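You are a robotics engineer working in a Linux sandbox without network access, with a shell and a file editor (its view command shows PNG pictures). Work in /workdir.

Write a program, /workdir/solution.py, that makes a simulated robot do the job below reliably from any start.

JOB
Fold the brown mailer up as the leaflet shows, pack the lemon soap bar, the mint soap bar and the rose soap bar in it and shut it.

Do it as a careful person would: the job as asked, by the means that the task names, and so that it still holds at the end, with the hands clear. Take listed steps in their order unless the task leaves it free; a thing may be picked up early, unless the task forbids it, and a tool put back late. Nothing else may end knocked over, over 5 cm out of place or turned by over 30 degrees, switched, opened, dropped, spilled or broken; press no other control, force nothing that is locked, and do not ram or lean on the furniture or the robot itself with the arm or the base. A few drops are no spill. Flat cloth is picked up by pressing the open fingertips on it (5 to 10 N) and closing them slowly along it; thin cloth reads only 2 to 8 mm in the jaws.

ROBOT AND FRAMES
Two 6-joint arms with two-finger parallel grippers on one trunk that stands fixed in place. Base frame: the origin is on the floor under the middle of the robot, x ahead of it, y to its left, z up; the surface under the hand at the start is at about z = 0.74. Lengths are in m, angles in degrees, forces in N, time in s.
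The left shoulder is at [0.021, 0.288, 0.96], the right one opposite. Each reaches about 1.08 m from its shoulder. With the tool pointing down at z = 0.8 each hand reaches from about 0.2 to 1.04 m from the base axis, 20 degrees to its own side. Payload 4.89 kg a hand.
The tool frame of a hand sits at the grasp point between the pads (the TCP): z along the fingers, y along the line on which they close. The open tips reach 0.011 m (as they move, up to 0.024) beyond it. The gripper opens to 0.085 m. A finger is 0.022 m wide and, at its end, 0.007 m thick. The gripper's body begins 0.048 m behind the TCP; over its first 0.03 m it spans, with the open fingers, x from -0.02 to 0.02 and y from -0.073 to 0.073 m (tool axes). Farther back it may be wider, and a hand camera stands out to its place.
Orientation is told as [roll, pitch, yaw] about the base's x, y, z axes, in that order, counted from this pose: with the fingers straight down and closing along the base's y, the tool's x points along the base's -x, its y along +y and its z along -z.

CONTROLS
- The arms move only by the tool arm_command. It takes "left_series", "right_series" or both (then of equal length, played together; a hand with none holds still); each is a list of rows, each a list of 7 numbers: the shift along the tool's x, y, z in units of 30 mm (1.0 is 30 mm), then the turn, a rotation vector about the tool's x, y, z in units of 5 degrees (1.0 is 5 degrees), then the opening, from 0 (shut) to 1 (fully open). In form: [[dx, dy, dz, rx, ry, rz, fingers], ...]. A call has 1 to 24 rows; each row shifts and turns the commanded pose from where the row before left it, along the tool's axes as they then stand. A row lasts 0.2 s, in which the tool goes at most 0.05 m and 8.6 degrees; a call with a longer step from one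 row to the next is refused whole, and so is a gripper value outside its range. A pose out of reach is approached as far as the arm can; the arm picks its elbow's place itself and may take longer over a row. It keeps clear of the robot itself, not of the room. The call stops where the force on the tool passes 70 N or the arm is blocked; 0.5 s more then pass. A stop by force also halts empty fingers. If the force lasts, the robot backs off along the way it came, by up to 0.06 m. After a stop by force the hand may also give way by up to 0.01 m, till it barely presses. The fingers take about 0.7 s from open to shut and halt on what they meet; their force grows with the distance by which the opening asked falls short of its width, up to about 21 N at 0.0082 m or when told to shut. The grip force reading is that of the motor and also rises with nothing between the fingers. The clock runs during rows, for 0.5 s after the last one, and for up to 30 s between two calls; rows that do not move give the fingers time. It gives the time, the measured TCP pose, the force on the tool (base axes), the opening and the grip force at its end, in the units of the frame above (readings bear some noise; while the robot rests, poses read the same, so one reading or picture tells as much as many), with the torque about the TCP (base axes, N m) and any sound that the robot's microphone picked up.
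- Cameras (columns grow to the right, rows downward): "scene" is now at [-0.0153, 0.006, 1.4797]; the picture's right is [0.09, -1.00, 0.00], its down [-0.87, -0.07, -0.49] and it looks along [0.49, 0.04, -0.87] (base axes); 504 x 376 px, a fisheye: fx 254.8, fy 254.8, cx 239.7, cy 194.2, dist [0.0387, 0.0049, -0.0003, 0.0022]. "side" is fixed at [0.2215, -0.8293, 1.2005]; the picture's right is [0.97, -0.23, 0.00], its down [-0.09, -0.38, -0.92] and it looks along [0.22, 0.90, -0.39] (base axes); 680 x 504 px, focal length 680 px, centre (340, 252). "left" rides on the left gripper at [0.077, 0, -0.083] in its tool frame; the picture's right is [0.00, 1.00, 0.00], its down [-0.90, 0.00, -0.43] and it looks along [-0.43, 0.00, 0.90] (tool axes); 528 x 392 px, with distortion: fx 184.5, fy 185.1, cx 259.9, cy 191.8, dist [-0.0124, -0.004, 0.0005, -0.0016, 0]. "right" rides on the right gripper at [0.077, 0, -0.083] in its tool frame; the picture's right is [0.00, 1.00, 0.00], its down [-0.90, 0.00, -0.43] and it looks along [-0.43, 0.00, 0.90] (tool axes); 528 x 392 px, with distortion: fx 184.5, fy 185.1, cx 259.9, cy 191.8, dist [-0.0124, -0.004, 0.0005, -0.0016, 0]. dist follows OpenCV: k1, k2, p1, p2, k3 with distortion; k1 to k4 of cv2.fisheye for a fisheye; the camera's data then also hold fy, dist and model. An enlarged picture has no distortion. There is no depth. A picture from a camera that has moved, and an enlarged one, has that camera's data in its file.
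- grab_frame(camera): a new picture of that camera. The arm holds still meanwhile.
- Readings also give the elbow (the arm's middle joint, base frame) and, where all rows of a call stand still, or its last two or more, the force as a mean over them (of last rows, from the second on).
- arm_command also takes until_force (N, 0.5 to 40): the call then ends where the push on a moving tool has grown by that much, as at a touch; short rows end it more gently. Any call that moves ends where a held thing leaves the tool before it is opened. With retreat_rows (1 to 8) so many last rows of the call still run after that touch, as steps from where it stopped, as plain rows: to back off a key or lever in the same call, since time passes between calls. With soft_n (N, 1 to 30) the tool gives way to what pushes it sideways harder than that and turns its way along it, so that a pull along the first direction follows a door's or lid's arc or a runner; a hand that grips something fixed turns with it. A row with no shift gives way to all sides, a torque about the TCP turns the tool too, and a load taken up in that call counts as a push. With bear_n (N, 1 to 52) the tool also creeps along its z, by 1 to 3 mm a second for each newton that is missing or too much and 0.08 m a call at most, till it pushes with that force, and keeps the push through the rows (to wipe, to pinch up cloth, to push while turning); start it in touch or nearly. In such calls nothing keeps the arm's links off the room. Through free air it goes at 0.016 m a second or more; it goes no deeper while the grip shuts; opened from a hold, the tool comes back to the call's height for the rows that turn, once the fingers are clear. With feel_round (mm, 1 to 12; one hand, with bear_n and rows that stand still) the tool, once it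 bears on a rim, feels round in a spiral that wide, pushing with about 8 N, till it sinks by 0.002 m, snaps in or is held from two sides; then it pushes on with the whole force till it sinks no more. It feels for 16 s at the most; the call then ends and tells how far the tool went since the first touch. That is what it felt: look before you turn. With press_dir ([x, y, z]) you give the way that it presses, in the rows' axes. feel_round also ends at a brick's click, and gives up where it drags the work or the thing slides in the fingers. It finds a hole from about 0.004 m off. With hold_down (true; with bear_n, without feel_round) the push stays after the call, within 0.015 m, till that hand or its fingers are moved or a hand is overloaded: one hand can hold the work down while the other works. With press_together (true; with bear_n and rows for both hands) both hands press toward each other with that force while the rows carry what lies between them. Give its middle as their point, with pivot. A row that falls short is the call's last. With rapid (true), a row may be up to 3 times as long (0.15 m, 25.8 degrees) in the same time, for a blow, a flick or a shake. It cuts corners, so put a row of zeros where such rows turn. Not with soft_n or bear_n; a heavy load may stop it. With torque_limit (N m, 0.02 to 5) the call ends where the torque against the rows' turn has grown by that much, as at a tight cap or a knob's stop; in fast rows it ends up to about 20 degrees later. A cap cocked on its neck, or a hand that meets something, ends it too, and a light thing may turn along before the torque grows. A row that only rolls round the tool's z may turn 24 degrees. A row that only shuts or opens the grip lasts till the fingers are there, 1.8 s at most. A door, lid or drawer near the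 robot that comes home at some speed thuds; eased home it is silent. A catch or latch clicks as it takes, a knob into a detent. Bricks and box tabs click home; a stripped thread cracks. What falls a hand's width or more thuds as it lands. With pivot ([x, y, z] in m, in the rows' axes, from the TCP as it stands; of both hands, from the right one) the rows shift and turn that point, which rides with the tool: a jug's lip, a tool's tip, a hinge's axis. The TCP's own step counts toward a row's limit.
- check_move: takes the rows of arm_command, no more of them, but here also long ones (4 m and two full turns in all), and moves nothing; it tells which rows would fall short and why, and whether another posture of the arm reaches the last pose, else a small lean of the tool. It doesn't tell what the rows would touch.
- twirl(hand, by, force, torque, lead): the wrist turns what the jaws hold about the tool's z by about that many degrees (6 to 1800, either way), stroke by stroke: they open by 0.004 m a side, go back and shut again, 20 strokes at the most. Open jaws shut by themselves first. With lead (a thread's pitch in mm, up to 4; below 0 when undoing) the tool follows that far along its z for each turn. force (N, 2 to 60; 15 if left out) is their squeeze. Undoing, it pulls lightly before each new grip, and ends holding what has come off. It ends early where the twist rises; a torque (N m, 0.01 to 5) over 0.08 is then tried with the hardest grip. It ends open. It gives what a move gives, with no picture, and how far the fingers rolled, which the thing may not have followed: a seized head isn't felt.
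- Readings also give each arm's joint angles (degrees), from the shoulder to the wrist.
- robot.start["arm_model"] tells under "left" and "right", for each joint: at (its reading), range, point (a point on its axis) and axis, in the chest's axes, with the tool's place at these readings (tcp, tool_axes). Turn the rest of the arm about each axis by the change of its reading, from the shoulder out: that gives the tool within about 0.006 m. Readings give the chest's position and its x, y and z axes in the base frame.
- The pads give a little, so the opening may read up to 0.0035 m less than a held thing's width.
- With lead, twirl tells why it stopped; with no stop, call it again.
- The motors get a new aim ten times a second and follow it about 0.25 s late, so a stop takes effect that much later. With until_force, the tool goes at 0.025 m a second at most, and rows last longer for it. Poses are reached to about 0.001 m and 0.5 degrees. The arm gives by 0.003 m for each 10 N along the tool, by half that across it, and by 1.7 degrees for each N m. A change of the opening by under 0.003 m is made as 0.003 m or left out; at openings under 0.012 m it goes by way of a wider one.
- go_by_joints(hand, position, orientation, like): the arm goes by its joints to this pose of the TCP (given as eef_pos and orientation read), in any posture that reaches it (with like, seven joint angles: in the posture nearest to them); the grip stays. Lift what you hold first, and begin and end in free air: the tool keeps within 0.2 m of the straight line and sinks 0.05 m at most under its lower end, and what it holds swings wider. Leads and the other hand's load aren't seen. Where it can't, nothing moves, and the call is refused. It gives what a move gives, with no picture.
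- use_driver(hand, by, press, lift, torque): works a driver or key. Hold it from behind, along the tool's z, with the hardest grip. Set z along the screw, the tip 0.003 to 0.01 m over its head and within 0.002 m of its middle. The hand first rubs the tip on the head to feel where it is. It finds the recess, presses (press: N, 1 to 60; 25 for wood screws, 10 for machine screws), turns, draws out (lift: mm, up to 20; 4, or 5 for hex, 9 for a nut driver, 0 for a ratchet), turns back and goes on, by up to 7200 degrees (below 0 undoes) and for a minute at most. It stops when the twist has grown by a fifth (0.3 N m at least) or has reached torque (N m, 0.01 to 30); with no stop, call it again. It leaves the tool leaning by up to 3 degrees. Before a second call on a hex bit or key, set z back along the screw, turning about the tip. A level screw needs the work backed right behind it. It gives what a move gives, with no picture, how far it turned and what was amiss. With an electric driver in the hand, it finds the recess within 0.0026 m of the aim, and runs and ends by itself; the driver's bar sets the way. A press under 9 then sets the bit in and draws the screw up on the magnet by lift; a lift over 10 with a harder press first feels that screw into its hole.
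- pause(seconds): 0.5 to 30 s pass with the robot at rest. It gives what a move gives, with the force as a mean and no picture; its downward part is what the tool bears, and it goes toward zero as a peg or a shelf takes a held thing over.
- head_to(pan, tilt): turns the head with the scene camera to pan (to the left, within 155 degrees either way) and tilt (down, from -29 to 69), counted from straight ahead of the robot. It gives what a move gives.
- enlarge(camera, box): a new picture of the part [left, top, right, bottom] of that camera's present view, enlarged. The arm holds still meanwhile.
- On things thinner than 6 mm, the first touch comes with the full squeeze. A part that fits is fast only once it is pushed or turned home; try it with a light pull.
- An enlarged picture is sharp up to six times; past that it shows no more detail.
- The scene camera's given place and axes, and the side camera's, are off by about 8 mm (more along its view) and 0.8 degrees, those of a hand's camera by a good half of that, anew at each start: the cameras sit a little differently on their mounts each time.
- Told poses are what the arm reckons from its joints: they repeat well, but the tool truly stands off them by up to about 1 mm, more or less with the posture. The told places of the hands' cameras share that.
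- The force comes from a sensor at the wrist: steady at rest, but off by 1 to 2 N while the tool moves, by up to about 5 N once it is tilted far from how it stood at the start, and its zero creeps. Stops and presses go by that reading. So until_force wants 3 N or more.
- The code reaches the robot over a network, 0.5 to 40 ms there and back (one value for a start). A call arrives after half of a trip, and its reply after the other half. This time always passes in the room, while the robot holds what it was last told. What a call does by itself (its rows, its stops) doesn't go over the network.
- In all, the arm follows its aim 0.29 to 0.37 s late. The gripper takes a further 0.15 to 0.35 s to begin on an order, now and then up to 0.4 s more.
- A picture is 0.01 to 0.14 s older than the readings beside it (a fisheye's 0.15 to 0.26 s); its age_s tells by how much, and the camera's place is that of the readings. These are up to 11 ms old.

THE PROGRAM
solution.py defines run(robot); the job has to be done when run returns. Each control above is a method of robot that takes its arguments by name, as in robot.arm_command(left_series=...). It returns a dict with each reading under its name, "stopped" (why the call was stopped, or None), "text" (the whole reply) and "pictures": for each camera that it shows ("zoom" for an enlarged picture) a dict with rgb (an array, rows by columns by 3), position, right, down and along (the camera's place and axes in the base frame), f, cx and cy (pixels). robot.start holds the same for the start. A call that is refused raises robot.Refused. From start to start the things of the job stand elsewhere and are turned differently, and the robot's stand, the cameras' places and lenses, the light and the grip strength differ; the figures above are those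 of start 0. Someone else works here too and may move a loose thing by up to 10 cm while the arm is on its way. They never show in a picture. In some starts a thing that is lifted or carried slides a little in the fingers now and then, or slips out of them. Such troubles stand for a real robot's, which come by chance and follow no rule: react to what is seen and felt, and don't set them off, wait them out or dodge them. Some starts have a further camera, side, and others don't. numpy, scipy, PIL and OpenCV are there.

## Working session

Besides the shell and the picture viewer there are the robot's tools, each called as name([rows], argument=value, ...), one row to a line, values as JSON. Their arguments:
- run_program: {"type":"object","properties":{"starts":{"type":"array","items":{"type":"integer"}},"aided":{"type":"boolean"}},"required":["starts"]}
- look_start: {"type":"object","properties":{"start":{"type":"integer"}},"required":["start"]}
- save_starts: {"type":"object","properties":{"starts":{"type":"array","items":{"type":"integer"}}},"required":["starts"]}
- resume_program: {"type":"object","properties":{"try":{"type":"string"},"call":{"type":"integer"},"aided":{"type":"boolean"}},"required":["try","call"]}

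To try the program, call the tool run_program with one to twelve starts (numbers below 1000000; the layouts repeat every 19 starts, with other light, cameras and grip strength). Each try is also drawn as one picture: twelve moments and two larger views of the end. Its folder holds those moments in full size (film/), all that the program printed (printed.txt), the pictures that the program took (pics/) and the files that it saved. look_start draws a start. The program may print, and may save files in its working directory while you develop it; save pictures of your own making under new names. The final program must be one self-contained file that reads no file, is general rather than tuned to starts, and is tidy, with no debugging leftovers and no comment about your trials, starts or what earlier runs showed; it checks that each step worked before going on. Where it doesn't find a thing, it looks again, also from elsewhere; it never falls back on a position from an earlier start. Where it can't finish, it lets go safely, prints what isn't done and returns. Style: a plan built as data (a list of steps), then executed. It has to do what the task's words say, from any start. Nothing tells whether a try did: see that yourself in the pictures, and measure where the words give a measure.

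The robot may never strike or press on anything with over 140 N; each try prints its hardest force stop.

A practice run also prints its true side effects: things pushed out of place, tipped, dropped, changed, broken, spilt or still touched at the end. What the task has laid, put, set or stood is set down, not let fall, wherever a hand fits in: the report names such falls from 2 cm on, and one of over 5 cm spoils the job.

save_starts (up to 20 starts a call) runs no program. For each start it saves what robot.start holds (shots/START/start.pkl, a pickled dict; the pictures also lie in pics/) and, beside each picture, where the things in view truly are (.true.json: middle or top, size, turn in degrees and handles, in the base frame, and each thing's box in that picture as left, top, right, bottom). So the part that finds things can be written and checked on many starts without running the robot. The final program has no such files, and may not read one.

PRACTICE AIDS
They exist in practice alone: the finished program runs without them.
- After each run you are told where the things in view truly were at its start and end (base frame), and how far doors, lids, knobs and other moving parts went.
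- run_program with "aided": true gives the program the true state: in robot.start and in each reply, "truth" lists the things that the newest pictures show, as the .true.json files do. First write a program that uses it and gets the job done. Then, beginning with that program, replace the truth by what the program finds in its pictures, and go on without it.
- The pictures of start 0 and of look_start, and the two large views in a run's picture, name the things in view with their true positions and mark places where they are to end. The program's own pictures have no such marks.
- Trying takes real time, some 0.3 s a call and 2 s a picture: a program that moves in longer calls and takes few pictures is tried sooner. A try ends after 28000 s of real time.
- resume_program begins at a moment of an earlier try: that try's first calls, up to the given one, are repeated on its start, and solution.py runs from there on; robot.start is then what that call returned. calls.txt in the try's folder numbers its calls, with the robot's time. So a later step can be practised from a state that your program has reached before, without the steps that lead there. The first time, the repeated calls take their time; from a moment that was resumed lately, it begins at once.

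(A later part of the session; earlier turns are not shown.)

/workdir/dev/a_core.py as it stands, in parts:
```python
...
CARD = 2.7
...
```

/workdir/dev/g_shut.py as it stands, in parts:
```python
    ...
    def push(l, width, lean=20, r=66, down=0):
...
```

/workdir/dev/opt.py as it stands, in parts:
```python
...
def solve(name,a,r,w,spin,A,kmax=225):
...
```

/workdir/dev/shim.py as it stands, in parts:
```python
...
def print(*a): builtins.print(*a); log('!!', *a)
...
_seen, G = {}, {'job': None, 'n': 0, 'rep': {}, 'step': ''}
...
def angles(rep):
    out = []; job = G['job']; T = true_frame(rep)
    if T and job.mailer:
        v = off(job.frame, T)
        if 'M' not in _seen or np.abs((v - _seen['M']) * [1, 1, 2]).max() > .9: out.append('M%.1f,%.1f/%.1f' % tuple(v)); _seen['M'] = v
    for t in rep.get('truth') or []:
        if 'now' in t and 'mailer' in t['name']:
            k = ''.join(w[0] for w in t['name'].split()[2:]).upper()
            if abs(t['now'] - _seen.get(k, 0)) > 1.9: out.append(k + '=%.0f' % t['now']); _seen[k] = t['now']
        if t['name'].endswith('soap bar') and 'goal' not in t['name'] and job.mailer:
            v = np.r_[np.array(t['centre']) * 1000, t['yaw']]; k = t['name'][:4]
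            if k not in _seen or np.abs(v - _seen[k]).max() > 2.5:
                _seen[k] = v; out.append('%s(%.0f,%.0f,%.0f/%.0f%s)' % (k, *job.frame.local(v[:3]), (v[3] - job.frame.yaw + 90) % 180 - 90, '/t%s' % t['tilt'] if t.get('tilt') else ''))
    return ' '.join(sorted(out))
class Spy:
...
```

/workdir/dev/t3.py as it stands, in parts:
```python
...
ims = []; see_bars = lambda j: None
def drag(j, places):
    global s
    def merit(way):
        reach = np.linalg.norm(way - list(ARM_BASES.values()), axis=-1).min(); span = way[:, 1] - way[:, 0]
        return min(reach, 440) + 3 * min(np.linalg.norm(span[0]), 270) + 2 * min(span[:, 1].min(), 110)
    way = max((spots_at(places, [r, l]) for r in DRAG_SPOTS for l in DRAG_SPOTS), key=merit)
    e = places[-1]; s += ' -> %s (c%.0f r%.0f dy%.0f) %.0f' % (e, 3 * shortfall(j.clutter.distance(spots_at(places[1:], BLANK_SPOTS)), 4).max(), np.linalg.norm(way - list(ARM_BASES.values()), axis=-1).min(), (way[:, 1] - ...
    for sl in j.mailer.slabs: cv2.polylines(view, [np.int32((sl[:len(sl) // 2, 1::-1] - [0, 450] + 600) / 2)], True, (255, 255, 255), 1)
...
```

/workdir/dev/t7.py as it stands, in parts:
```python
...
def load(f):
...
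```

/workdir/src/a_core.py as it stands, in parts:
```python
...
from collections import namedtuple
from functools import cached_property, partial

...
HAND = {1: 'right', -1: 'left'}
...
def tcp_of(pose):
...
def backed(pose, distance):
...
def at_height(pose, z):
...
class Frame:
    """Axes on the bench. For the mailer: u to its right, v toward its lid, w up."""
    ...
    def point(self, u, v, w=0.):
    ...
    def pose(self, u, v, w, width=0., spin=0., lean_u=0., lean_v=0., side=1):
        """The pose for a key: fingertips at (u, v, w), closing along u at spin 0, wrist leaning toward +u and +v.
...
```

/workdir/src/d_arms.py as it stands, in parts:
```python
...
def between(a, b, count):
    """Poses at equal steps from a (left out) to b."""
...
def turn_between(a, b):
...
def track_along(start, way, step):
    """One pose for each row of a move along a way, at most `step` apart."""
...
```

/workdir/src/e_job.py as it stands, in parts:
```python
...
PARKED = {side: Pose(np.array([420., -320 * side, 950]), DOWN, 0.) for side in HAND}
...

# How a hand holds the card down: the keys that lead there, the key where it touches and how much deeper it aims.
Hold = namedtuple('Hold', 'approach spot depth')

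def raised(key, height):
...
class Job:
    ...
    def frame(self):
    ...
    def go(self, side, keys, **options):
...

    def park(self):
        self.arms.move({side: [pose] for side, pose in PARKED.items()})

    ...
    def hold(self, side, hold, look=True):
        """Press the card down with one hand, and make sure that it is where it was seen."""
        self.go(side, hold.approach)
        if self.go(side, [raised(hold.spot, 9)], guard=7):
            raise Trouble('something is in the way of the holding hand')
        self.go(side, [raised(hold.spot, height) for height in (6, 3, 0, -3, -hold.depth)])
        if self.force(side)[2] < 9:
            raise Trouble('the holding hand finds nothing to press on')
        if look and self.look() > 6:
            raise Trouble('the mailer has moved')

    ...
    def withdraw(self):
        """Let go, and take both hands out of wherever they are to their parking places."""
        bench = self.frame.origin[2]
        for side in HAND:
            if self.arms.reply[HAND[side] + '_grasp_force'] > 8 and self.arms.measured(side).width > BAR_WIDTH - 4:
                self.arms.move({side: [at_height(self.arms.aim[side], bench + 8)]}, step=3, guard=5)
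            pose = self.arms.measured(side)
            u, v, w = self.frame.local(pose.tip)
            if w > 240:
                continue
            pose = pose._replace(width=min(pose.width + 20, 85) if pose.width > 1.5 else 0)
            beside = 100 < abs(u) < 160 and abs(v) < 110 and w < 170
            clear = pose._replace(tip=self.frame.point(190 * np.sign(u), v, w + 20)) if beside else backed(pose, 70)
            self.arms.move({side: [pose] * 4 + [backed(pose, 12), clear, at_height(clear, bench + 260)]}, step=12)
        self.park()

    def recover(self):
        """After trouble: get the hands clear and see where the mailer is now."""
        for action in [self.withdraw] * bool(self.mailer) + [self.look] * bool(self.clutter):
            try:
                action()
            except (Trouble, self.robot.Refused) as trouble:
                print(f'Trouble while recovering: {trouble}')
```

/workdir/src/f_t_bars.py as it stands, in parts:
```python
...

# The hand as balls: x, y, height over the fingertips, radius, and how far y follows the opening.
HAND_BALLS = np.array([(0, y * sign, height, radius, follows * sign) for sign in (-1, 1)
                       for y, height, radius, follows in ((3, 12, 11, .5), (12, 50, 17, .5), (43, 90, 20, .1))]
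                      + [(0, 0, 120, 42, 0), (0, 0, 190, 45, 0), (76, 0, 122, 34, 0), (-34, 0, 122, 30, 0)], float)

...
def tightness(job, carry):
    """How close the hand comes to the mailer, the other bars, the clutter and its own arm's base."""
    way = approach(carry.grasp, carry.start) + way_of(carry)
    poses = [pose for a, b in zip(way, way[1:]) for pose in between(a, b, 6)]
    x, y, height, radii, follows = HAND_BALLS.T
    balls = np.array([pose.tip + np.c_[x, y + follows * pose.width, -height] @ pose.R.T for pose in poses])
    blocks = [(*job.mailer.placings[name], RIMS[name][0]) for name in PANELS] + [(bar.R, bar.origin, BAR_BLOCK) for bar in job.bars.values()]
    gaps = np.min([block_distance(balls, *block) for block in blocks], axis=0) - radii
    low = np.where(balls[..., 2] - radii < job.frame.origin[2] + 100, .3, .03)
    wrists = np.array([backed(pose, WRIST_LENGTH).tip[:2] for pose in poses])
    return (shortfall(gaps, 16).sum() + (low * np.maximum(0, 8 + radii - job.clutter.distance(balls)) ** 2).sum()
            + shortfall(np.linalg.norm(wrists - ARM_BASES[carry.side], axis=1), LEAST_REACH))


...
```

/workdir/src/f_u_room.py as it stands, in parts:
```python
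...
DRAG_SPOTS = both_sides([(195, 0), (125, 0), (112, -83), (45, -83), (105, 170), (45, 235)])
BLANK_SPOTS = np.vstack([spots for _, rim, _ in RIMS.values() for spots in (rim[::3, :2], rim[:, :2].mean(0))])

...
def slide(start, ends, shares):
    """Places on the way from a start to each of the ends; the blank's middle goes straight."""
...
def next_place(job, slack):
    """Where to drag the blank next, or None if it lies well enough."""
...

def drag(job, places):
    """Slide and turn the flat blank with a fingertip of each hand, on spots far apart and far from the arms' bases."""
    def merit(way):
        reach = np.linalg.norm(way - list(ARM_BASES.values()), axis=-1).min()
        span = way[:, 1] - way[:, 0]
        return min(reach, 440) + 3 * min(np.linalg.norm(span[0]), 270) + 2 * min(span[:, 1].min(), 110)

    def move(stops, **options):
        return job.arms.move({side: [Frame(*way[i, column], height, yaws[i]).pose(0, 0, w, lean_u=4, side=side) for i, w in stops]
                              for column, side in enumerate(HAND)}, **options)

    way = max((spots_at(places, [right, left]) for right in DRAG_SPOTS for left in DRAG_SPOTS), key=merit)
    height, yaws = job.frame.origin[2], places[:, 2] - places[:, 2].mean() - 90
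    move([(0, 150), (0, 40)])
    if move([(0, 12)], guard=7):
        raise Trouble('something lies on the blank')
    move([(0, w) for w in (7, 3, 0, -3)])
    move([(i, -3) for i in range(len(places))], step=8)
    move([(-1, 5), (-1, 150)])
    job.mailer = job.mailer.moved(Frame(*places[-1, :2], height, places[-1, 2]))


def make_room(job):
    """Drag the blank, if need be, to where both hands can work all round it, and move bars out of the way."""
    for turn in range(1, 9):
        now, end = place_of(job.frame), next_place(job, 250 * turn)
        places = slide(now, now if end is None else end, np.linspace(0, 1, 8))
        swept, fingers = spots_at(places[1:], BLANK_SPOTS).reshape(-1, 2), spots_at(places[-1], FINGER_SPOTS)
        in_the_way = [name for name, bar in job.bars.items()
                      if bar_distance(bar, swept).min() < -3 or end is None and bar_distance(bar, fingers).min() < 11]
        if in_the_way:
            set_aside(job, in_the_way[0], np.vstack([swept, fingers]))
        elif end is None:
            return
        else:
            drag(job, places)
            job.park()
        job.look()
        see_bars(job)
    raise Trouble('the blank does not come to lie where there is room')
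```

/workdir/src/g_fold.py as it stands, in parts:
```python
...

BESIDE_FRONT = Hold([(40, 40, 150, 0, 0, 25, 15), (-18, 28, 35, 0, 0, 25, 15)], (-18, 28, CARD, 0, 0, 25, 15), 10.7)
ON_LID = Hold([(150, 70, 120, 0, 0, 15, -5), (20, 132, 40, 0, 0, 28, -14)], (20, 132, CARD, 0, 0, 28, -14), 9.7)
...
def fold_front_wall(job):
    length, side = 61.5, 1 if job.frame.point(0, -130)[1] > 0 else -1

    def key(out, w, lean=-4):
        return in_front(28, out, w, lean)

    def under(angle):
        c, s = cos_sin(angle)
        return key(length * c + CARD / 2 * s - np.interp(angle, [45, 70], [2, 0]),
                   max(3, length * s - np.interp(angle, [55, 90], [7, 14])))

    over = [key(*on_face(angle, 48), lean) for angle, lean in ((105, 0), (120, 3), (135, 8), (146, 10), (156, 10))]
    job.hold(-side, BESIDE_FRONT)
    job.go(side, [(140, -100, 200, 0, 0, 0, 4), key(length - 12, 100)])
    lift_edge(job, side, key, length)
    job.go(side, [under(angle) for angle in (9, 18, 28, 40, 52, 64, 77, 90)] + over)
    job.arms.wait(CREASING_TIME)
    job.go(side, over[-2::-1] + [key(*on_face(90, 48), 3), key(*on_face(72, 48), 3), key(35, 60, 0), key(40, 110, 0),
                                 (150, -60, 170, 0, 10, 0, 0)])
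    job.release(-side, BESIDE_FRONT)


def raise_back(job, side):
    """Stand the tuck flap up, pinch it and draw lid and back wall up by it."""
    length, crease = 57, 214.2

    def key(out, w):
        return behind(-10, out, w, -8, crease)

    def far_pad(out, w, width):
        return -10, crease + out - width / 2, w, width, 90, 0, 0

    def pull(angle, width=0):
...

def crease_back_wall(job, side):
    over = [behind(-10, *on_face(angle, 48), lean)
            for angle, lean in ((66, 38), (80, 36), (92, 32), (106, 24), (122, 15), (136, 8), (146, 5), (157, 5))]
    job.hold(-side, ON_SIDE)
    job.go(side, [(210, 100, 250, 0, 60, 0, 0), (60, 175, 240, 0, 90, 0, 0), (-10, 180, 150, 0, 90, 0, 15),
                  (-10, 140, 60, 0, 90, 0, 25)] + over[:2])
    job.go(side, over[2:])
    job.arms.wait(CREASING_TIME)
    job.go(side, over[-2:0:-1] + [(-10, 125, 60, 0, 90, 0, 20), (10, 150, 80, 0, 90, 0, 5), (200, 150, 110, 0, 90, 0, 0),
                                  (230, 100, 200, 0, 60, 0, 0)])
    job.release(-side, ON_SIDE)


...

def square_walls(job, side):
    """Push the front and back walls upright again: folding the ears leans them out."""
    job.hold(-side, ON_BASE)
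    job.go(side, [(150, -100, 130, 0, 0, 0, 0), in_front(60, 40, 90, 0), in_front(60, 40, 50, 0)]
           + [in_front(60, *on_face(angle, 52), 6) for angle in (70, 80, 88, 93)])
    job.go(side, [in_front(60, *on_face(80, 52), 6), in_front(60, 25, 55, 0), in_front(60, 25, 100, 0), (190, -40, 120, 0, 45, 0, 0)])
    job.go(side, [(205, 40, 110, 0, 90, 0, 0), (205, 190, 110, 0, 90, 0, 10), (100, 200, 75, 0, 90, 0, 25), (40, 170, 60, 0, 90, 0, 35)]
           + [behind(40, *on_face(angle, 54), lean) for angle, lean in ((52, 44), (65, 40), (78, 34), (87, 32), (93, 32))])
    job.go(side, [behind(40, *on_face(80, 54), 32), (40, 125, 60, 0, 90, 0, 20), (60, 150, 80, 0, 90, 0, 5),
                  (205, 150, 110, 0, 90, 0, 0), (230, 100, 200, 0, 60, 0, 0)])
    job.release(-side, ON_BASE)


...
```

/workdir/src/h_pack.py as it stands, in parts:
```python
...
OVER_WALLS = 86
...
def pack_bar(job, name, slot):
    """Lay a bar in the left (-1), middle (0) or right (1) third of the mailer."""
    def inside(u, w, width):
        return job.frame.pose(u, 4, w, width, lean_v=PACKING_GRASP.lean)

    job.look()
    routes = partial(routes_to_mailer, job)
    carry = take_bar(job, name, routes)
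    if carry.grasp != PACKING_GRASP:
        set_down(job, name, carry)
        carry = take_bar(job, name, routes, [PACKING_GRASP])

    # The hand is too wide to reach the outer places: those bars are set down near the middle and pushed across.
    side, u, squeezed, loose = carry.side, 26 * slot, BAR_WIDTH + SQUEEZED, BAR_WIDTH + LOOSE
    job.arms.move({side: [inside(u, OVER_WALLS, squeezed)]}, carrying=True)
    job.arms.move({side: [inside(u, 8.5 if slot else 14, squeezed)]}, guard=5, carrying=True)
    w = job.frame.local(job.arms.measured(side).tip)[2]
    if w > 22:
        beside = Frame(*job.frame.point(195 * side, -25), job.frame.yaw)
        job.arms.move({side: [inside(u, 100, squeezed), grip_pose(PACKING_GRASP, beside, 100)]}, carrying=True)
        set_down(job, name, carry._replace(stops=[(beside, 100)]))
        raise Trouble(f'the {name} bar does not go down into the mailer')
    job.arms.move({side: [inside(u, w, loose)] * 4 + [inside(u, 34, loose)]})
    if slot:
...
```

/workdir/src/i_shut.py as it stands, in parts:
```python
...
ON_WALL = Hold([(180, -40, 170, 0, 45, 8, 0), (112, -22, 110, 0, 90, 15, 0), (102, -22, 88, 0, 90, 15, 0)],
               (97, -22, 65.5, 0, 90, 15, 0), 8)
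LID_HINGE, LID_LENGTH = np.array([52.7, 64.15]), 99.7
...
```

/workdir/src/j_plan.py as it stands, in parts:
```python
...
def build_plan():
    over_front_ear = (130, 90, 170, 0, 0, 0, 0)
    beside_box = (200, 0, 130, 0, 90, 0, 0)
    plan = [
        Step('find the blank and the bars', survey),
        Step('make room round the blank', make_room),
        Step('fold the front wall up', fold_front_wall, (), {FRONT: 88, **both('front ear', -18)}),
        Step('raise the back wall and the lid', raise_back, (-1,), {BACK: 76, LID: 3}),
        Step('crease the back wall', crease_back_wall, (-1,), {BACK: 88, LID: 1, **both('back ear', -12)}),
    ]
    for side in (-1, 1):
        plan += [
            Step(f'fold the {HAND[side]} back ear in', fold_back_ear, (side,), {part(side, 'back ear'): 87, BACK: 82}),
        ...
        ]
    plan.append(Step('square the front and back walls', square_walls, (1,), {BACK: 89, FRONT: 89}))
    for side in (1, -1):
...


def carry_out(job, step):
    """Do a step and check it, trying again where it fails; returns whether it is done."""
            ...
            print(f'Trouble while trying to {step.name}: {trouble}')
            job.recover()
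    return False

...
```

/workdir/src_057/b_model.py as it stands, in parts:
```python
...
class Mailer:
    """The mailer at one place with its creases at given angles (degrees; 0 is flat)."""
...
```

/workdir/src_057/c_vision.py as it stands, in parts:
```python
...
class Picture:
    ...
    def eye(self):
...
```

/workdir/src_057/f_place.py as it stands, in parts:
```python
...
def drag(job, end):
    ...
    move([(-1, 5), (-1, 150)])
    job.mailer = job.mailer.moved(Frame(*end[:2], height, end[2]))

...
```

```bash
cd /workdir; cat > dev/kin.py <<'E'
"""kinematic check of the folding steps at given places"""
import pickle, glob, sys
for f in sorted(glob.glob('/workdir/src/*.py')): exec(open(f).read())
from scipy.spatial.transform import Rotation as Rot
AM = pickle.load(open('/workdir/shots/0/start.pkl', 'rb'))['arm_model']; IDX = [0, 1, 3, 4, 5, 6]
LIM = {h: np.array([AM[h]['range'][i] for i in IDX]) for h in AM}
def fk(hand, q):
    m = AM[hand]; R = np.eye(3); t = np.zeros(3); P, A = [], []
    for i, a in zip(IDX, q):
        p, ax = np.array(m['point'][i]) * 1000 + [0, 0, 960], np.array(m['axis'][i])
        P.append(R @ p + t); A.append(R @ ax)
        Ri = cv2.Rodrigues(ax * np.radians(a - m['at'][i]))[0]
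        t = R @ (p - Ri @ p) + t; R = R @ Ri
    return R @ (np.array(m['tcp']) * 1000 + [0, 0, 960]) + t, R @ np.array(m['tool_axes']).T, np.array(P), np.array(A)
def ik(hand, pose, q):
    q = np.array(q, float); goal = tcp_of(pose)
    for _ in range(40):
        p, R, P, A = fk(hand, q)
        e = np.r_[(goal - p) / 300, cv2.Rodrigues(pose.R @ R.T)[0][:, 0]]
        if np.abs(e).max() < 1e-3: break
        J = np.vstack([np.cross(A, p - P).T / 300, A.T])
        q += np.degrees(np.clip(J.T @ np.linalg.solve(J @ J.T + 1e-4 * np.eye(6), e), -.25, .25))
    return q, np.abs(e).max()
class A:
    clicks = 0
    def __init__(s): s.aim = dict(PARKED); s.q = {k: ik(HAND[k], PARKED[k], [AM[HAND[k]]['at'][i] for i in IDX])[0] for k in HAND}; s.out = []
    def move(s, ways, **k):
        for side, way in ways.items():
            for b in way:
                a = s.aim[side]
                for c in between(a, b, 1 + int(turn_between(a, b) / 30 + np.linalg.norm(a.tip - b.tip) / 150)):
                    s.q[side], e = ik(HAND[side], c, s.q[side]); s.out.append((side, s.q[side], e, c))
                s.aim[side] = b
        return False
    wait = lambda s, t: None
    force = lambda s, side: np.array([0, 0, 20.])
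    measured = lambda s, side: s.aim[side]._replace(width=3)
class J(Job):
    def __init__(s, place): s.arms = A(); s.mailer = Mailer(Frame(*place[:2], 740, place[2]))
    look = lambda s: 0
    def feel_level(s, side, key): s.go(side, [key]); return 0
PLACES = {0: (350, -50, -85), 1: (348, 5, -92), 3: (450, -110, -90), 4: (397, 74, -83), 8: (479, 46, -100), 9: (486, 8, -115), 10: (443, 157, -80), 11: (420, -40, -105), 12: (383, -44, -75), 15: (340, 50, -95), 17: (537, 42, -98), 18: (350, 72, -100)}
if __name__ == '__main__':
    print(LIM)
    for k, place in PLACES.items():
        j = J(place); s = ''
        for i, step in enumerate(build_plan()):
            if i < 2 or step.action is pack_bar: continue
            j.arms.out = []; step.action(j, *step.arguments); j.park()
            for v in step.views: j.go(v[0], [v[1]]); j.park()
            for side in HAND:
                o = [x for x in j.arms.out if x[0] == side]; Q = np.array([x[1] for x in o]); L = LIM[HAND[side]]
                m = np.minimum(Q - L[:, 0], L[:, 1] - Q).min(0); e = max(x[2] for x in o)
                if m.min() < 8 or e > .01: s += ' | %d%s J%d %.0f(%.0f..%.0f)%s' % (i, HAND[side][0], m.argmin() + 1, m.min(), Q[:, m.argmin()].min(), Q[:, m.argmin()].max(), ' FAIL' * int(e > .01))
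                if e > .01: j.arms = A()
                if e > .01: break
        print(k, place, s)
E
time python3 dev/kin.py
```

```text
{'left': array([[-170.,  170.],
       [ -95.,  112.],
       [   2.,  164.],
       [ -66.,  273.],
       [-170.,  170.],
       [-175.,  175.]]), 'right': array([[-170.,  170.],
       [ -95.,  112.],
       [   2.,  164.],
       [ -66.,  273.],
       [-170.,  170.],
       [-175.,  175.]])}
0 (350, -50, -85)  | 7r J3 7(128..157)
1 (348, 5, -92) 
3 (450, -110, -90) 
4 (397, 74, -83)  | 5l J3 7(128..157)
8 (479, 46, -100) 
9 (486, 8, -115) 
10 (443, 157, -80)  | 5l J3 7(128..157) | 9r J3 -130(-128..128) FAIL
11 (420, -40, -105)  | 10r J3 8(125..156)
12 (383, -44, -75)  | 16l J3 6(128..158)
15 (340, 50, -95)  | 5l J3 6(128..158)
17 (537, 42, -98) 
18 (350, 72, -100)  | 5l J3 7(128..157) | 15r J3 7(128..157)
real	0m7.629s
user	0m7.525s
sys	0m0.136s
```

```bash
cd /workdir; python3 - <<'E'
import re
def sub(f, a, b, n=1):
    s = open(f).read(); assert s.count(a) >= 1, (f, a); open(f, 'w').write(s.replace(a, b) if n == 0 else s.replace(a, b, n))
e='src/e_job.py'
sub(e, """# How a hand holds the card down: the keys that lead there, the key where it touches and how much deeper it aims.
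Hold = namedtuple('Hold', 'approach spot depth')""", """# How a hand holds the card down: the keys that lead there, the key where it touches, how much deeper it aims
# and how far along v, to brace the card against the other hand's push.
Hold = namedtuple('Hold', 'approach spot depth brace', defaults=(0,))""")
sub(e, """        self.go(side, [raised(hold.spot, height) for height in (6, 3, 0, -3, -hold.depth)])
""", """        u, v, w, *rest = hold.spot
        self.go(side, [raised(hold.spot, height) for height in (6, 3, 0, -3)] + [(u, v + hold.brace, w - hold.depth, *rest)])
""")
sub(e, """    def park(self):""", """    def nearer_hand(self, v):
        \"\"\"The side whose arm is nearer to a point on the mailer's middle line.\"\"\"
        return 1 if self.frame.point(0, v)[1] < 0 else -1

    def park(self):""")
sub(e, """            self.arms.move({side: [pose] * 4 + [backed(pose, 12), clear, at_height(clear, bench + 260)]}, step=12)
""", """            for way in ([pose] * 4 + [backed(pose, 12), clear], [at_height(clear, bench + 260)]):
                with suppress(Trouble):
                    self.arms.move({side: way}, step=12)
""")
s = open(e).read(); i = s.index("\n    def recover(self):"); open(e, 'w').write(s[:i])
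sub('src/a_core.py', "from functools", "from contextlib import suppress\nfrom functools")
sub('src/j_plan.py', """def carry_out(job, step):""", """def recover(job):
    \"\"\"After trouble: get the hands clear and see where the mailer and the bars are now.\"\"\"
    for action in [Job.withdraw] * bool(job.mailer) + [Job.look, see_bars] * bool(job.clutter):
        try:
            action(job)
        except (Trouble, job.robot.Refused) as trouble:
            print(f'Trouble while recovering: {trouble}')


def carry_out(job, step):""")
sub('src/j_plan.py', "job.recover()", "recover(job)")
sub('src/j_plan.py', "raise_back, (-1,)", "raise_back, ()")
sub('src/j_plan.py', "crease_back_wall, (-1,)", "crease_back_wall, ()")
sub('src/j_plan.py', "square_walls, (1,)", "square_walls, ()")
g='src/g_fold.py'
sub(g, "(-18, 28, CARD, 0, 0, 25, 15), 10.7)", "(-18, 28, CARD, 0, 0, 25, 15), 10.7, -4)")
sub(g, "1 if job.frame.point(0, -130)[1] > 0 else -1", "-job.nearer_hand(-130)")
sub(g, "def raise_back(job, side):", "def raise_back(job):")
sub(g, "    length, crease = 57, 214.2", "    length, crease, side = 57, 214.2, job.nearer_hand(270)")
sub(g, "def crease_back_wall(job, side):\n", "def crease_back_wall(job):\n    side = job.nearer_hand(270)\n")
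sub(g, "def square_walls(job, side):", "def square_walls(job):")
sub(g, """leans them out.\"\"\"
""", """leans them out.\"\"\"
    side = job.nearer_hand(270)
""")
t='src/f_t_bars.py'
sub(t, "# The hand as balls: x, y,", "# The hand and the bar in it as balls: x, y,")
sub(t, """HAND_BALLS = np.array([(0, y * sign, height, radius, follows * sign) for sign in (-1, 1)
                       for y, height, radius, follows in ((3, 12, 11, .5), (12, 50, 17, .5), (43, 90, 20, .1))]
""", """HAND_BALLS = np.array([(x, y * sign, height, radius, follows * sign) for sign in (-1, 1) for x, y, height, radius, follows in (
    (-27, 14, 5, 10, 0), (27, 14, 5, 10, 0), (0, 3, 12, 11, .5), (0, 12, 50, 17, .5), (0, 43, 90, 20, .1))]
""")
sub('src/h_pack.py', """    job.look()
    routes""", """    routes""")
sub('src/h_pack.py', """    job.arms.move({side: [inside(u, OVER_WALLS, squeezed)]}, carrying=True)
""", """    job.look()
    job.arms.move({side: [inside(u, OVER_WALLS, squeezed)]}, carrying=True)
""")
sub('src/i_shut.py', "(97, -22, 65.5, 0, 90, 15, 0), 8)", "(97, -22, 65.5, 0, 90, 15, 0), 13)")
r='src/f_u_room.py'
sub(r, "for turn in range(1, 9):", "for turn in range(1, 12):")
sub(r, "next_place(job, 250 * turn)", "next_place(job, min(250 * turn, 750))")
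sub(r, "            drag(job, places)\n", "            drag(job, now, end)\n")
sub(r, "def drag(job, places):", "def drag(job, now, end):")
sub(r, """    way = max((spots_at""", """    places = slide(now, end, np.linspace(0, CREEP, 8))
    way = max((spots_at""")
sub(r, "Frame(*places[-1, :2], height, places[-1, 2])", "Frame(*end[:2], height, end[2])")
sub(r, "BLANK_SPOTS = np.vstack", "CREEP = 1.2  # how much farther the fingertips go than the blank that they drag\nBLANK_SPOTS = np.vstack")
sub('dev/t3.py', "def drag(j, places):\n    global s\n", "def drag(j, now, end):\n    global s\n    places = slide(now, end, np.linspace(0, 1, 8))\n")
sub('dev/shim.py', "    return ' '.join(sorted(out))", """        if 'mailer' not in t['name'] and 'soap bar' not in t['name'] and 'centre' in t:
            v = np.array(t['centre']) * 1000; K = _seen.setdefault('_' + t['name'], [])
            d = [np.abs(v - w).max() for w in K]
            if not d or min(d) > 1.6:
                if d and min(d) < 30: out.append('MOVED %s %s' % (t['name'], v))
                K.append(v)
    return ' '.join(sorted(out))""")
sub('dev/s', "        elif l.startswith('   (') and 'left the tool' not in l and step != '0': print(step, l)", "        elif 'MOVED' in l: print(step, l[:200])\n        elif l.startswith('   (') and 'left the tool' not in l and 'changed by' not in l and step != '0': print(step, l)")
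E
python3 dev/kin.py | tail -12; python3 dev/t3.py $(seq 0 18) | cut -c1-330
```

```text
0 (350, -50, -85)  | 7r J3 7(128..157)
1 (348, 5, -92) 
3 (450, -110, -90) 
4 (397, 74, -83)  | 5l J3 7(128..157)
8 (479, 46, -100) 
9 (486, 8, -115) 
10 (443, 157, -80)  | 5l J3 7(128..157)
11 (420, -40, -105)  | 10r J3 8(125..156)
12 (383, -44, -75)  | 16l J3 6(128..158)
15 (340, 50, -95)  | 5l J3 6(128..158)
17 (537, 42, -98) 
18 (350, 72, -100)  | 5l J3 7(128..157) | 15r J3 7(128..157)
 0 e190 [353. -44. -95.] 1449 -> [350. -50. -85.] (c0 r444 dy214) 56 1s | l:w36 t252 m:w36 t4 r:w36 t0 0s
 1 e194 [ 311.  -13. -103.] 34280 [mint [ 24. -24.] (42.0, -10) t17] -> [360.  20. -90.] (c0 r412 dy150) 53 2s | l:w86 t1347 r:w36 t112 m:w36 t2 0s
 2 e194 [354.  -3. -71.] 16186 -> [340. -30. -85.] (c0 r396 dy162) 17 1s |
      pack at [-234.  215.] yaw -25 w260: t2676 own 0 gap 84 pose 27 ball 2
     l:w36 t106(68.0, 0) m:w36 t8 r:w36 t16 1s
 3 e274 [ 451. -130.  -89.] 1534 -> [ 450. -110.  -90.] (c0 r514 dy297) 0 2s | l:w36 t0 m:w36 t0 r:w36 t267 0s
 4 e246 [363.  50. -75.] 17242 -> [390.  80. -85.] (c0 r453 dy170) 106 2s | l:w36 t252 m:w36 t0 r:w86 t382 0s
 5 e198 [362.  20. -64.] 42495 -> [340. -20. -85.] (c0 r402 dy171) 156 2s | l:w36 t8 m:w36 t0 r:w36 t1 0s
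 6 e198 [309. -52. -78.] 22001 -> [340. -30. -85.] (c0 r415 dy190) 73 1s | l:w36 t22 m:w86 t635 r:w36 t8 0s
 7 e242 [367. -56. -86.] 2971 -> [390. -50. -85.] (c0 r461 dy214) 0 1s | l:w36 t0 m:w36 t0 r:w36 t0 0s
 8 e334 [ 479.   46. -100.] 133 1s | l:w36 t0 m:w86 t131 r:w260 t0 0s
 9 e286 [ 486.    8. -115.] 19 1s | l:w36 t0 m:w36 t424 r:w36 t190 0s
10 e290 [423. 160. -78.] 2362 -> [430. 150. -85.] (c0 r539 dy170) 399 1s | l:w86 t283 m:w36 t0 r:w36 t0 0s
11 e242 [ 441.  -25. -116.] 2151 -> [ 420.  -40. -105.] (c0 r492 dy334) 19 1s | l:w36 t142 m:w36 t0 r:w36 t0 0s
12 e238 [383. -44. -75.] 240 1s | l:w36 t1 m:w36 t0 r:w36 t0 0s
13 e198 [410.  16.  27.] 5546 -> [409. -30.  -4.] (c0 r421 dy154) 18302 -> [393.  20. -34.] (c0 r464 dy244) 109464 -> [360.  22. -65.] (c0 r467 dy236) 44004 [rose [108.   0.] (42.0, -10) t18] -> [340.  20. -95.] (c0 r438 dy127) 170 5s | l:w36 t0 m:w36 t147 r:w36 t8 0s
14 e242 [379.  20. -67.] 19835 -> [380.  60. -85.] (c0 r442 dy170) 53 2s | l:w86 t1077 m:w36 t0 r:w36 t6 0s
15 e190 [302.  54. -85.] 30147 -> [340.  50. -95.] (c0 r453 dy127) 579 2s | l:w86 t32 m:w36 t884 r:w36 t2 0s
16 e242 [382.  53. -71.] 9379 -> [400.  50. -80.] (c0 r466 dy189) 0 2s | l:w86 t47 m:w36 t0 r:w36 t0 0s
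17 e334 [537.  42. -98.] 277 -> [ 520.   40. -100.] (c0 r503 dy384) 0 2s | l:w36 t0 m:w36 t0 r:w36 t0 0s
18 e194 [ 337.  144. -113.] 15164 [mint [ 48. -36.] (42.0, -10) t0] [rose [ 72. -48.] (42.0, -10) t0] -> [ 350.   70. -100.] (c0 r455 dy145) 89 3s | l:w36 t8 m:w36 t105 r:w36 t14 0s
```

```bash
cd /workdir; python3 - <<'E'
def sub(f, a, b):
    s = open(f).read(); assert s.count(a) >= 1, (f, a); open(f, 'w').write(s.replace(a, b, 1))
sub('src/f_t_bars.py', "    poses = [pose for a, b in zip(way, way[1:]) for pose in between(a, b, 6)]\n", "    poses = track_along(way[0], way[1:], 20)\n")
E
python3 dev/t3.py 1 2 4 6 8 14 15 | cut -c1-330; dev/build
```

```text
 1 e194 [ 311.  -13. -103.] 34280 [mint [ 24. -24.] (42.0, -10) t17] -> [360.  20. -90.] (c0 r412 dy150) 53 2s | l:w260 t1121 r:w86 t9 m:w36 t2 1s
 2 e194 [354.  -3. -71.] 16186 -> [340. -30. -85.] (c0 r396 dy162) 17 1s |
      pack at [-234.  215.] yaw -25 w86: t2877 own 17 gap 30 pose 25 ball 4
     l:w36 t129(68.0, 0) m:w36 t14 r:w36 t19 1s
 4 e246 [363.  50. -75.] 17242 -> [390.  80. -85.] (c0 r453 dy170) 106 2s | l:w260 t0 m:w36 t0 r:w36 t319 0s
 6 e198 [309. -52. -78.] 22001 -> [340. -30. -85.] (c0 r415 dy190) 73 1s | l:w36 t29 m:w36 t648 r:w36 t13 0s
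 8 e334 [ 479.   46. -100.] 133 1s | l:w36 t0 m:w86 t178 r:w260 t0 1s
14 e242 [379.  20. -67.] 19835 -> [380.  60. -85.] (c0 r442 dy170) 53 1s | l:w86 t1297 m:w36 t0 r:w36 t6 0s
15 e190 [302.  54. -85.] 30147 -> [340.  50. -95.] (c0 r453 dy127) 579 1s | l:w86 t44 m:w36 t469 r:w36 t6 0s
```

run_program(starts=[38,40,41,43,46,47,49,50,52,53,54,55], aided=true)

```text
start 38: the program ran to its end; ended at 789 s after 357 calls; force stops 0; side effects: none; picture: runs/065_start38/film.png
truly, at the start (base frame, m): brown mailer middle [0.353, -0.044, 0.741], turned -96.0 degrees; lemon soap bar middle [0.58, 0.125, 0.748], turned -33.0 degrees; brown mailer inside top [0.357, -0.044, 0.743], turned -96.0 degrees; mint soap bar middle [0.478, -0.254, 0.748], turned 62.0 degrees; rose soap bar middle [0.59, -0.301, 0.748], turned -170.0 degrees; filter housing middle [0.565, -0.503, 0.789], turned -90.0 degrees; filter housing middle [0.475, -0.503, 0.789], turned -90.0 degrees; silt cartridge middle [0.56, -0.585, 0.783], turned -90.0 degrees; brown mailer left lid wing middle [0.528, 0.044, 0.741], turned to 0.0 degrees (shut 90.0, open 0.0); mineral cartridge middle [0.48, -0.585, 0.783], turned -90.0 degrees; brown mailer left back ear middle [0.446, 0.06, 0.741], turned to 0.0 degrees (shut 90.0, open 0.0); blue button middle [0.52, 0.23, 0.747], turned -90.0 degrees; red ringed valve middle [0.45, 0.23, 0.774], turned -90.0 degrees; filter housing middle [0.385, -0.503, 0.789], turned -90.0 degrees; brown mailer lid middle [0.517, -0.061, 0.741], turned to -0.0 degrees (shut 90.0, open 0.0); soap parcel leaflet middle [0.771, -0.066, 0.873], turned -88.0 degrees
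truly, at the end (base frame, m): brown mailer middle [0.359, -0.051, 0.741], turned -88.0 degrees; lemon soap bar middle [0.361, 0.002, 0.751], turned -91.0 degrees; brown mailer inside top [0.363, -0.051, 0.743], turned -88.0 degrees; mint soap bar middle [0.366, -0.104, 0.751], turned 98.0 degrees; rose soap bar middle [0.361, -0.052, 0.751], turned -89.0 degrees; blue ringed valve middle [0.45, 0.288, 0.774], turned -90.0 degrees; valve collar middle [0.355, 0.335, 0.754], turned -90.0 degrees; red ringed valve middle [0.45, 0.23, 0.774], turned -90.0 degrees; valve collar middle [0.355, 0.41, 0.754], turned -90.0 degrees; spout ring middle [0.367, 0.255, 0.746], turned -90.0 degrees; red button middle [0.52, 0.288, 0.747], turned -90.0 degrees; brown mailer right wall top middle [0.363, -0.141, 0.804], turned to 93.4 degrees (shut 90.0, open 0.0); filter housing middle [0.385, -0.503, 0.789], turned -90.0 degrees; filter housing middle [0.475, -0.503, 0.789], turned -90.0 degrees; blue button middle [0.52, 0.23, 0.747], turned -90.0 degrees; brown mailer right outer wall middle [0.363, -0.144, 0.773], turned to 89.6 degrees (shut 90.0, open 0.0)
truly, parts that move: brown mailer left lid wing turns from 90 (shut) to 0 (open) degrees: 0 at the start, 0 to 147.2 on the way, 89 at the end; brown mailer left back ear turns from 90 (shut) to 0 (open) degrees: 0 at the start, -25.9 to 143.4 on the way, 89.5 at the end; brown mailer lid turns from 90 (shut) to 0 (open) degrees: -0 at the start, -11.8 to 90.3 on the way, 90.3 at the end; brown mailer right inner wall turns from 90 (shut) to 0 (open) degrees: -0 at the start, -0 to 140.5 on the way, 85.9 at the end; brown mailer right wall top turns from 90 (shut) to 0 (open) degrees: -0 at the start, -0 to 94.7 on the way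, 93.4 at the end; brown mailer back wall turns from 90 (shut) to 0 (open) degrees: -0 at the start, -0 to 147.1 on the way, 91.2 at the end; brown mailer right back ear turns from 90 (shut) to 0 (open) degrees: 0 at the start, -25.9 to 157.8 on the way, 89.5 at the end; brown mailer left outer wall turns from 90 (shut) to 0 (open) degrees: -0 at the start, -0.1 to 90.5 on the way, 89.6 at the end
Trouble while trying to pack the mint soap bar: the mint bar is not between the fingers
Trouble while trying to pack the mint soap bar: stopped in row 7 (right hand): the held thing left the tool

start 40: the program ran to its end; ended at 781 s after 345 calls; force stops 0; side effects: none; picture: runs/065_start40/film.png
truly, at the start (base frame, m): brown mailer middle [0.354, -0.002, 0.741], turned -71.0 degrees; lemon soap bar middle [0.534, 0.222, 0.748], turned 70.0 degrees; brown mailer inside top [0.358, -0.001, 0.743], turned -71.0 degrees; mint soap bar middle [0.686, -0.243, 0.748], turned -63.0 degrees; rose soap bar middle [0.548, -0.201, 0.748], turned -34.0 degrees; filter housing middle [0.565, -0.453, 0.789], turned -90.0 degrees; filter housing middle [0.475, -0.453, 0.789], turned -90.0 degrees; blue button middle [0.52, 0.28, 0.747], turned -90.0 degrees; red ringed valve middle [0.45, 0.28, 0.774], turned -90.0 degrees; red button middle [0.52, 0.338, 0.747], turned -90.0 degrees; blue ringed valve middle [0.45, 0.338, 0.774], turned -90.0 degrees; silt cartridge middle [0.56, -0.535, 0.783], turned -90.0 degrees; brown mailer left lid wing middle [0.475, 0.15, 0.741], turned to 0.0 degrees (shut 90.0, open 0.0); filter housing middle [0.385, -0.453, 0.789], turned -90.0 degrees; mineral cartridge middle [0.48, -0.535, 0.783], turned -90.0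 degrees; brown mailer right inner wall middle [0.417, -0.186, 0.741], turned to -0.0 degrees (shut 90.0, open 0.0)
truly, at the end (base frame, m): brown mailer middle [0.35, -0.026, 0.741], turned -82.0 degrees; lemon soap bar middle [0.348, 0.027, 0.751], turned 94.0 degrees; brown mailer inside top [0.354, -0.026, 0.743], turned -82.0 degrees; mint soap bar middle [0.362, -0.077, 0.751], turned -78.0 degrees; rose soap bar middle [0.353, -0.025, 0.751], turned -82.0 degrees; blue ringed valve middle [0.45, 0.338, 0.774], turned -90.0 degrees; red ringed valve middle [0.45, 0.28, 0.774], turned -90.0 degrees; filter housing middle [0.385, -0.453, 0.789], turned -90.0 degrees; filter housing middle [0.475, -0.453, 0.789], turned -90.0 degrees; spout ring middle [0.367, 0.305, 0.746], turned -90.0 degrees; valve collar middle [0.355, 0.385, 0.754], turned -90.0 degrees; red button middle [0.52, 0.338, 0.747], turned -90.0 degrees; blue button middle [0.52, 0.28, 0.747], turned -90.0 degrees; filter housing middle [0.565, -0.453, 0.789], turned -90.0 degrees; valve collar middle [0.355, 0.46, 0.754], turned -90.0 degrees; brown mailer right wall top middle [0.362, -0.116, 0.805], turned to 89.1 degrees (shut 90.0, open 0.0)
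truly, parts that move: brown mailer left lid wing turns from 90 (shut) to 0 (open) degrees: 0 at the start, -0.4 to 145.1 on the way, 89 at the end; brown mailer right inner wall turns from 90 (shut) to 0 (open) degrees: -0 at the start, -0 to 139.4 on the way, 90.3 at the end; brown mailer back wall turns from 90 (shut) to 0 (open) degrees: -0 at the start, -0.1 to 147.1 on the way, 91.1 at the end; brown mailer left back ear turns from 90 (shut) to 0 (open) degrees: 0 at the start, -25.7 to 155.9 on the way, 89.5 at the end; brown mailer lid turns from 90 (shut) to 0 (open) degrees: -0 at the start, -11.9 to 89.8 on the way, 89.8 at the end; brown mailer left outer wall turns from 90 (shut) to 0 (open) degrees: -0 at the start, -0.1 to 90.4 on the way, 89.6 at the end; brown mailer right back ear turns from 90 (shut) to 0 (open) degrees: 0 at the start, -25.7 to 158.8 on the way, 90 at the end; brown mailer front wall turns from 90 (shut) to 0 (open) degrees: 0 at the start, 0 to 150.2 on the way, 89.3 at the end

start 41: the program ran to its end; ended at 286 s after 169 calls; force stops 0; side effects: none; picture: runs/065_start41/film.png
truly, at the start (base frame, m): brown mailer middle [0.451, -0.13, 0.741], turned -90.0 degrees; lemon soap bar middle [0.67, 0.091, 0.748], turned -22.0 degrees; brown mailer inside top [0.455, -0.13, 0.743], turned -90.0 degrees; mint soap bar middle [0.567, -0.361, 0.748], turned -87.0 degrees; rose soap bar middle [0.735, -0.271, 0.748], turned 158.0 degrees; soap parcel leaflet middle [0.854, 0.004, 0.873], turned -86.0 degrees; filter housing middle [0.485, -0.453, 0.789], turned -90.0 degrees; brown mailer left lid wing middle [0.614, -0.024, 0.741], turned to 0.0 degrees (shut 90.0, open 0.0); filter housing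 middle [0.575, -0.453, 0.789], turned -90.0 degrees; brown mailer left back ear middle [0.532, -0.017, 0.741], turned to 0.0 degrees (shut 90.0, open 0.0); carbon cartridge middle [0.5, -0.535, 0.783], turned -90.0 degrees; brown mailer left inner wall middle [0.45, 0.064, 0.741], turned to -0.0 degrees (shut 90.0, open 0.0); brown mailer left wall top middle [0.45, 0.03, 0.741], turned to -0.0 degrees (shut 90.0, open 0.0); blue button middle [0.62, 0.28, 0.747], turned -90.0 degrees; brown mailer lid middle [0.615, -0.129, 0.741], turned to -0.0 degrees (shut 90.0, open 0.0); red ringed valve middle [0.55, 0.28, 0.774], turned -90.0 degrees
truly, at the end (base frame, m): brown mailer middle [0.456, -0.1, 0.741], turned -75.0 degrees; lemon soap bar middle [0.67, 0.091, 0.748], turned -22.0 degrees; brown mailer inside top [0.46, -0.099, 0.743], turned -75.0 degrees; mint soap bar middle [0.567, -0.361, 0.748], turned -87.0 degrees; rose soap bar middle [0.735, -0.271, 0.748], turned 158.0 degrees; brown mailer right front ear middle [0.427, -0.223, 0.771], turned to -22.3 degrees (shut 90.0, open 0.0); valve collar middle [0.455, 0.385, 0.754], turned -90.0 degrees; filter housing middle [0.485, -0.453, 0.789], turned -90.0 degrees; spout ring middle [0.467, 0.305, 0.746], turned -90.0 degrees; brown mailer right lid wing middle [0.565, -0.18, 0.849], turned to 0.2 degrees (shut 90.0, open 0.0); blue ringed valve middle [0.55, 0.338, 0.774], turned -90.0 degrees; brown mailer right inner wall middle [0.507, -0.288, 0.742], turned to -0.0 degrees (shut 90.0, open 0.0); red ringed valve middle [0.55, 0.28, 0.774], turned -90.0 degrees; brown mailer right wall top middle [0.498, -0.255, 0.742], turned to -0.0 degrees (shut 90.0, open 0.0); valve collar middle [0.455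, 0.46, 0.754], turned -90.0 degrees; brown mailer right outer wall middle [0.489, -0.221, 0.742], turned to 0.0 degrees (shut 90.0, open 0.0)
truly, parts that move: brown mailer left lid wing turns from 90 (shut) to 0 (open) degrees: 0 at the start, 0 to 0.5 on the way, 0.5 at the end; brown mailer left back ear turns from 90 (shut) to 0 (open) degrees: 0 at the start, -0.1 to 0.3 on the way, -0.1 at the end; brown mailer left inner wall turns from 90 (shut) to 0 (open) degrees: -0 at the start, -0 to 0.5 on the way, 0.1 at the end; brown mailer left wall top turns from 90 (shut) to 0 (open) degrees: -0 at the start, -0.5 to -0 on the way, -0.2 at the end; brown mailer lid turns from 90 (shut) to 0 (open) degrees: -0 at the start, -0 to 6.8 on the way, 1.1 at the end; brown mailer right inner wall turns from 90 (shut) to 0 (open) degrees: -0 at the start, -0 to -0 on the way, -0 at the end; brown mailer right wall top turns from 90 (shut) to 0 (open) degrees: -0 at the start, -0 to -0 on the way, -0 at the end; brown mailer right outer wall turns from 90 (shut) to 0 (open) degrees: -0 at the start, -0 to 0.1 on the way, 0 at the end
Trouble while trying to crease the back wall: the mailer is not seen in the shape that it should have
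Trouble while trying to crease the back wall: the mailer is not seen in the shape that it should have
Trouble while trying to crease the back wall: the mailer is not seen in the shape that it should have
Trouble while trying to crease the back wall: the mailer is not seen in the shape that it should have
Not done: crease the back wall

start 43: the program ran to its end; ended at 750 s after 334 calls; force stops 1, the hardest at 70 N; side effects: none; picture: runs/065_start43/film.png
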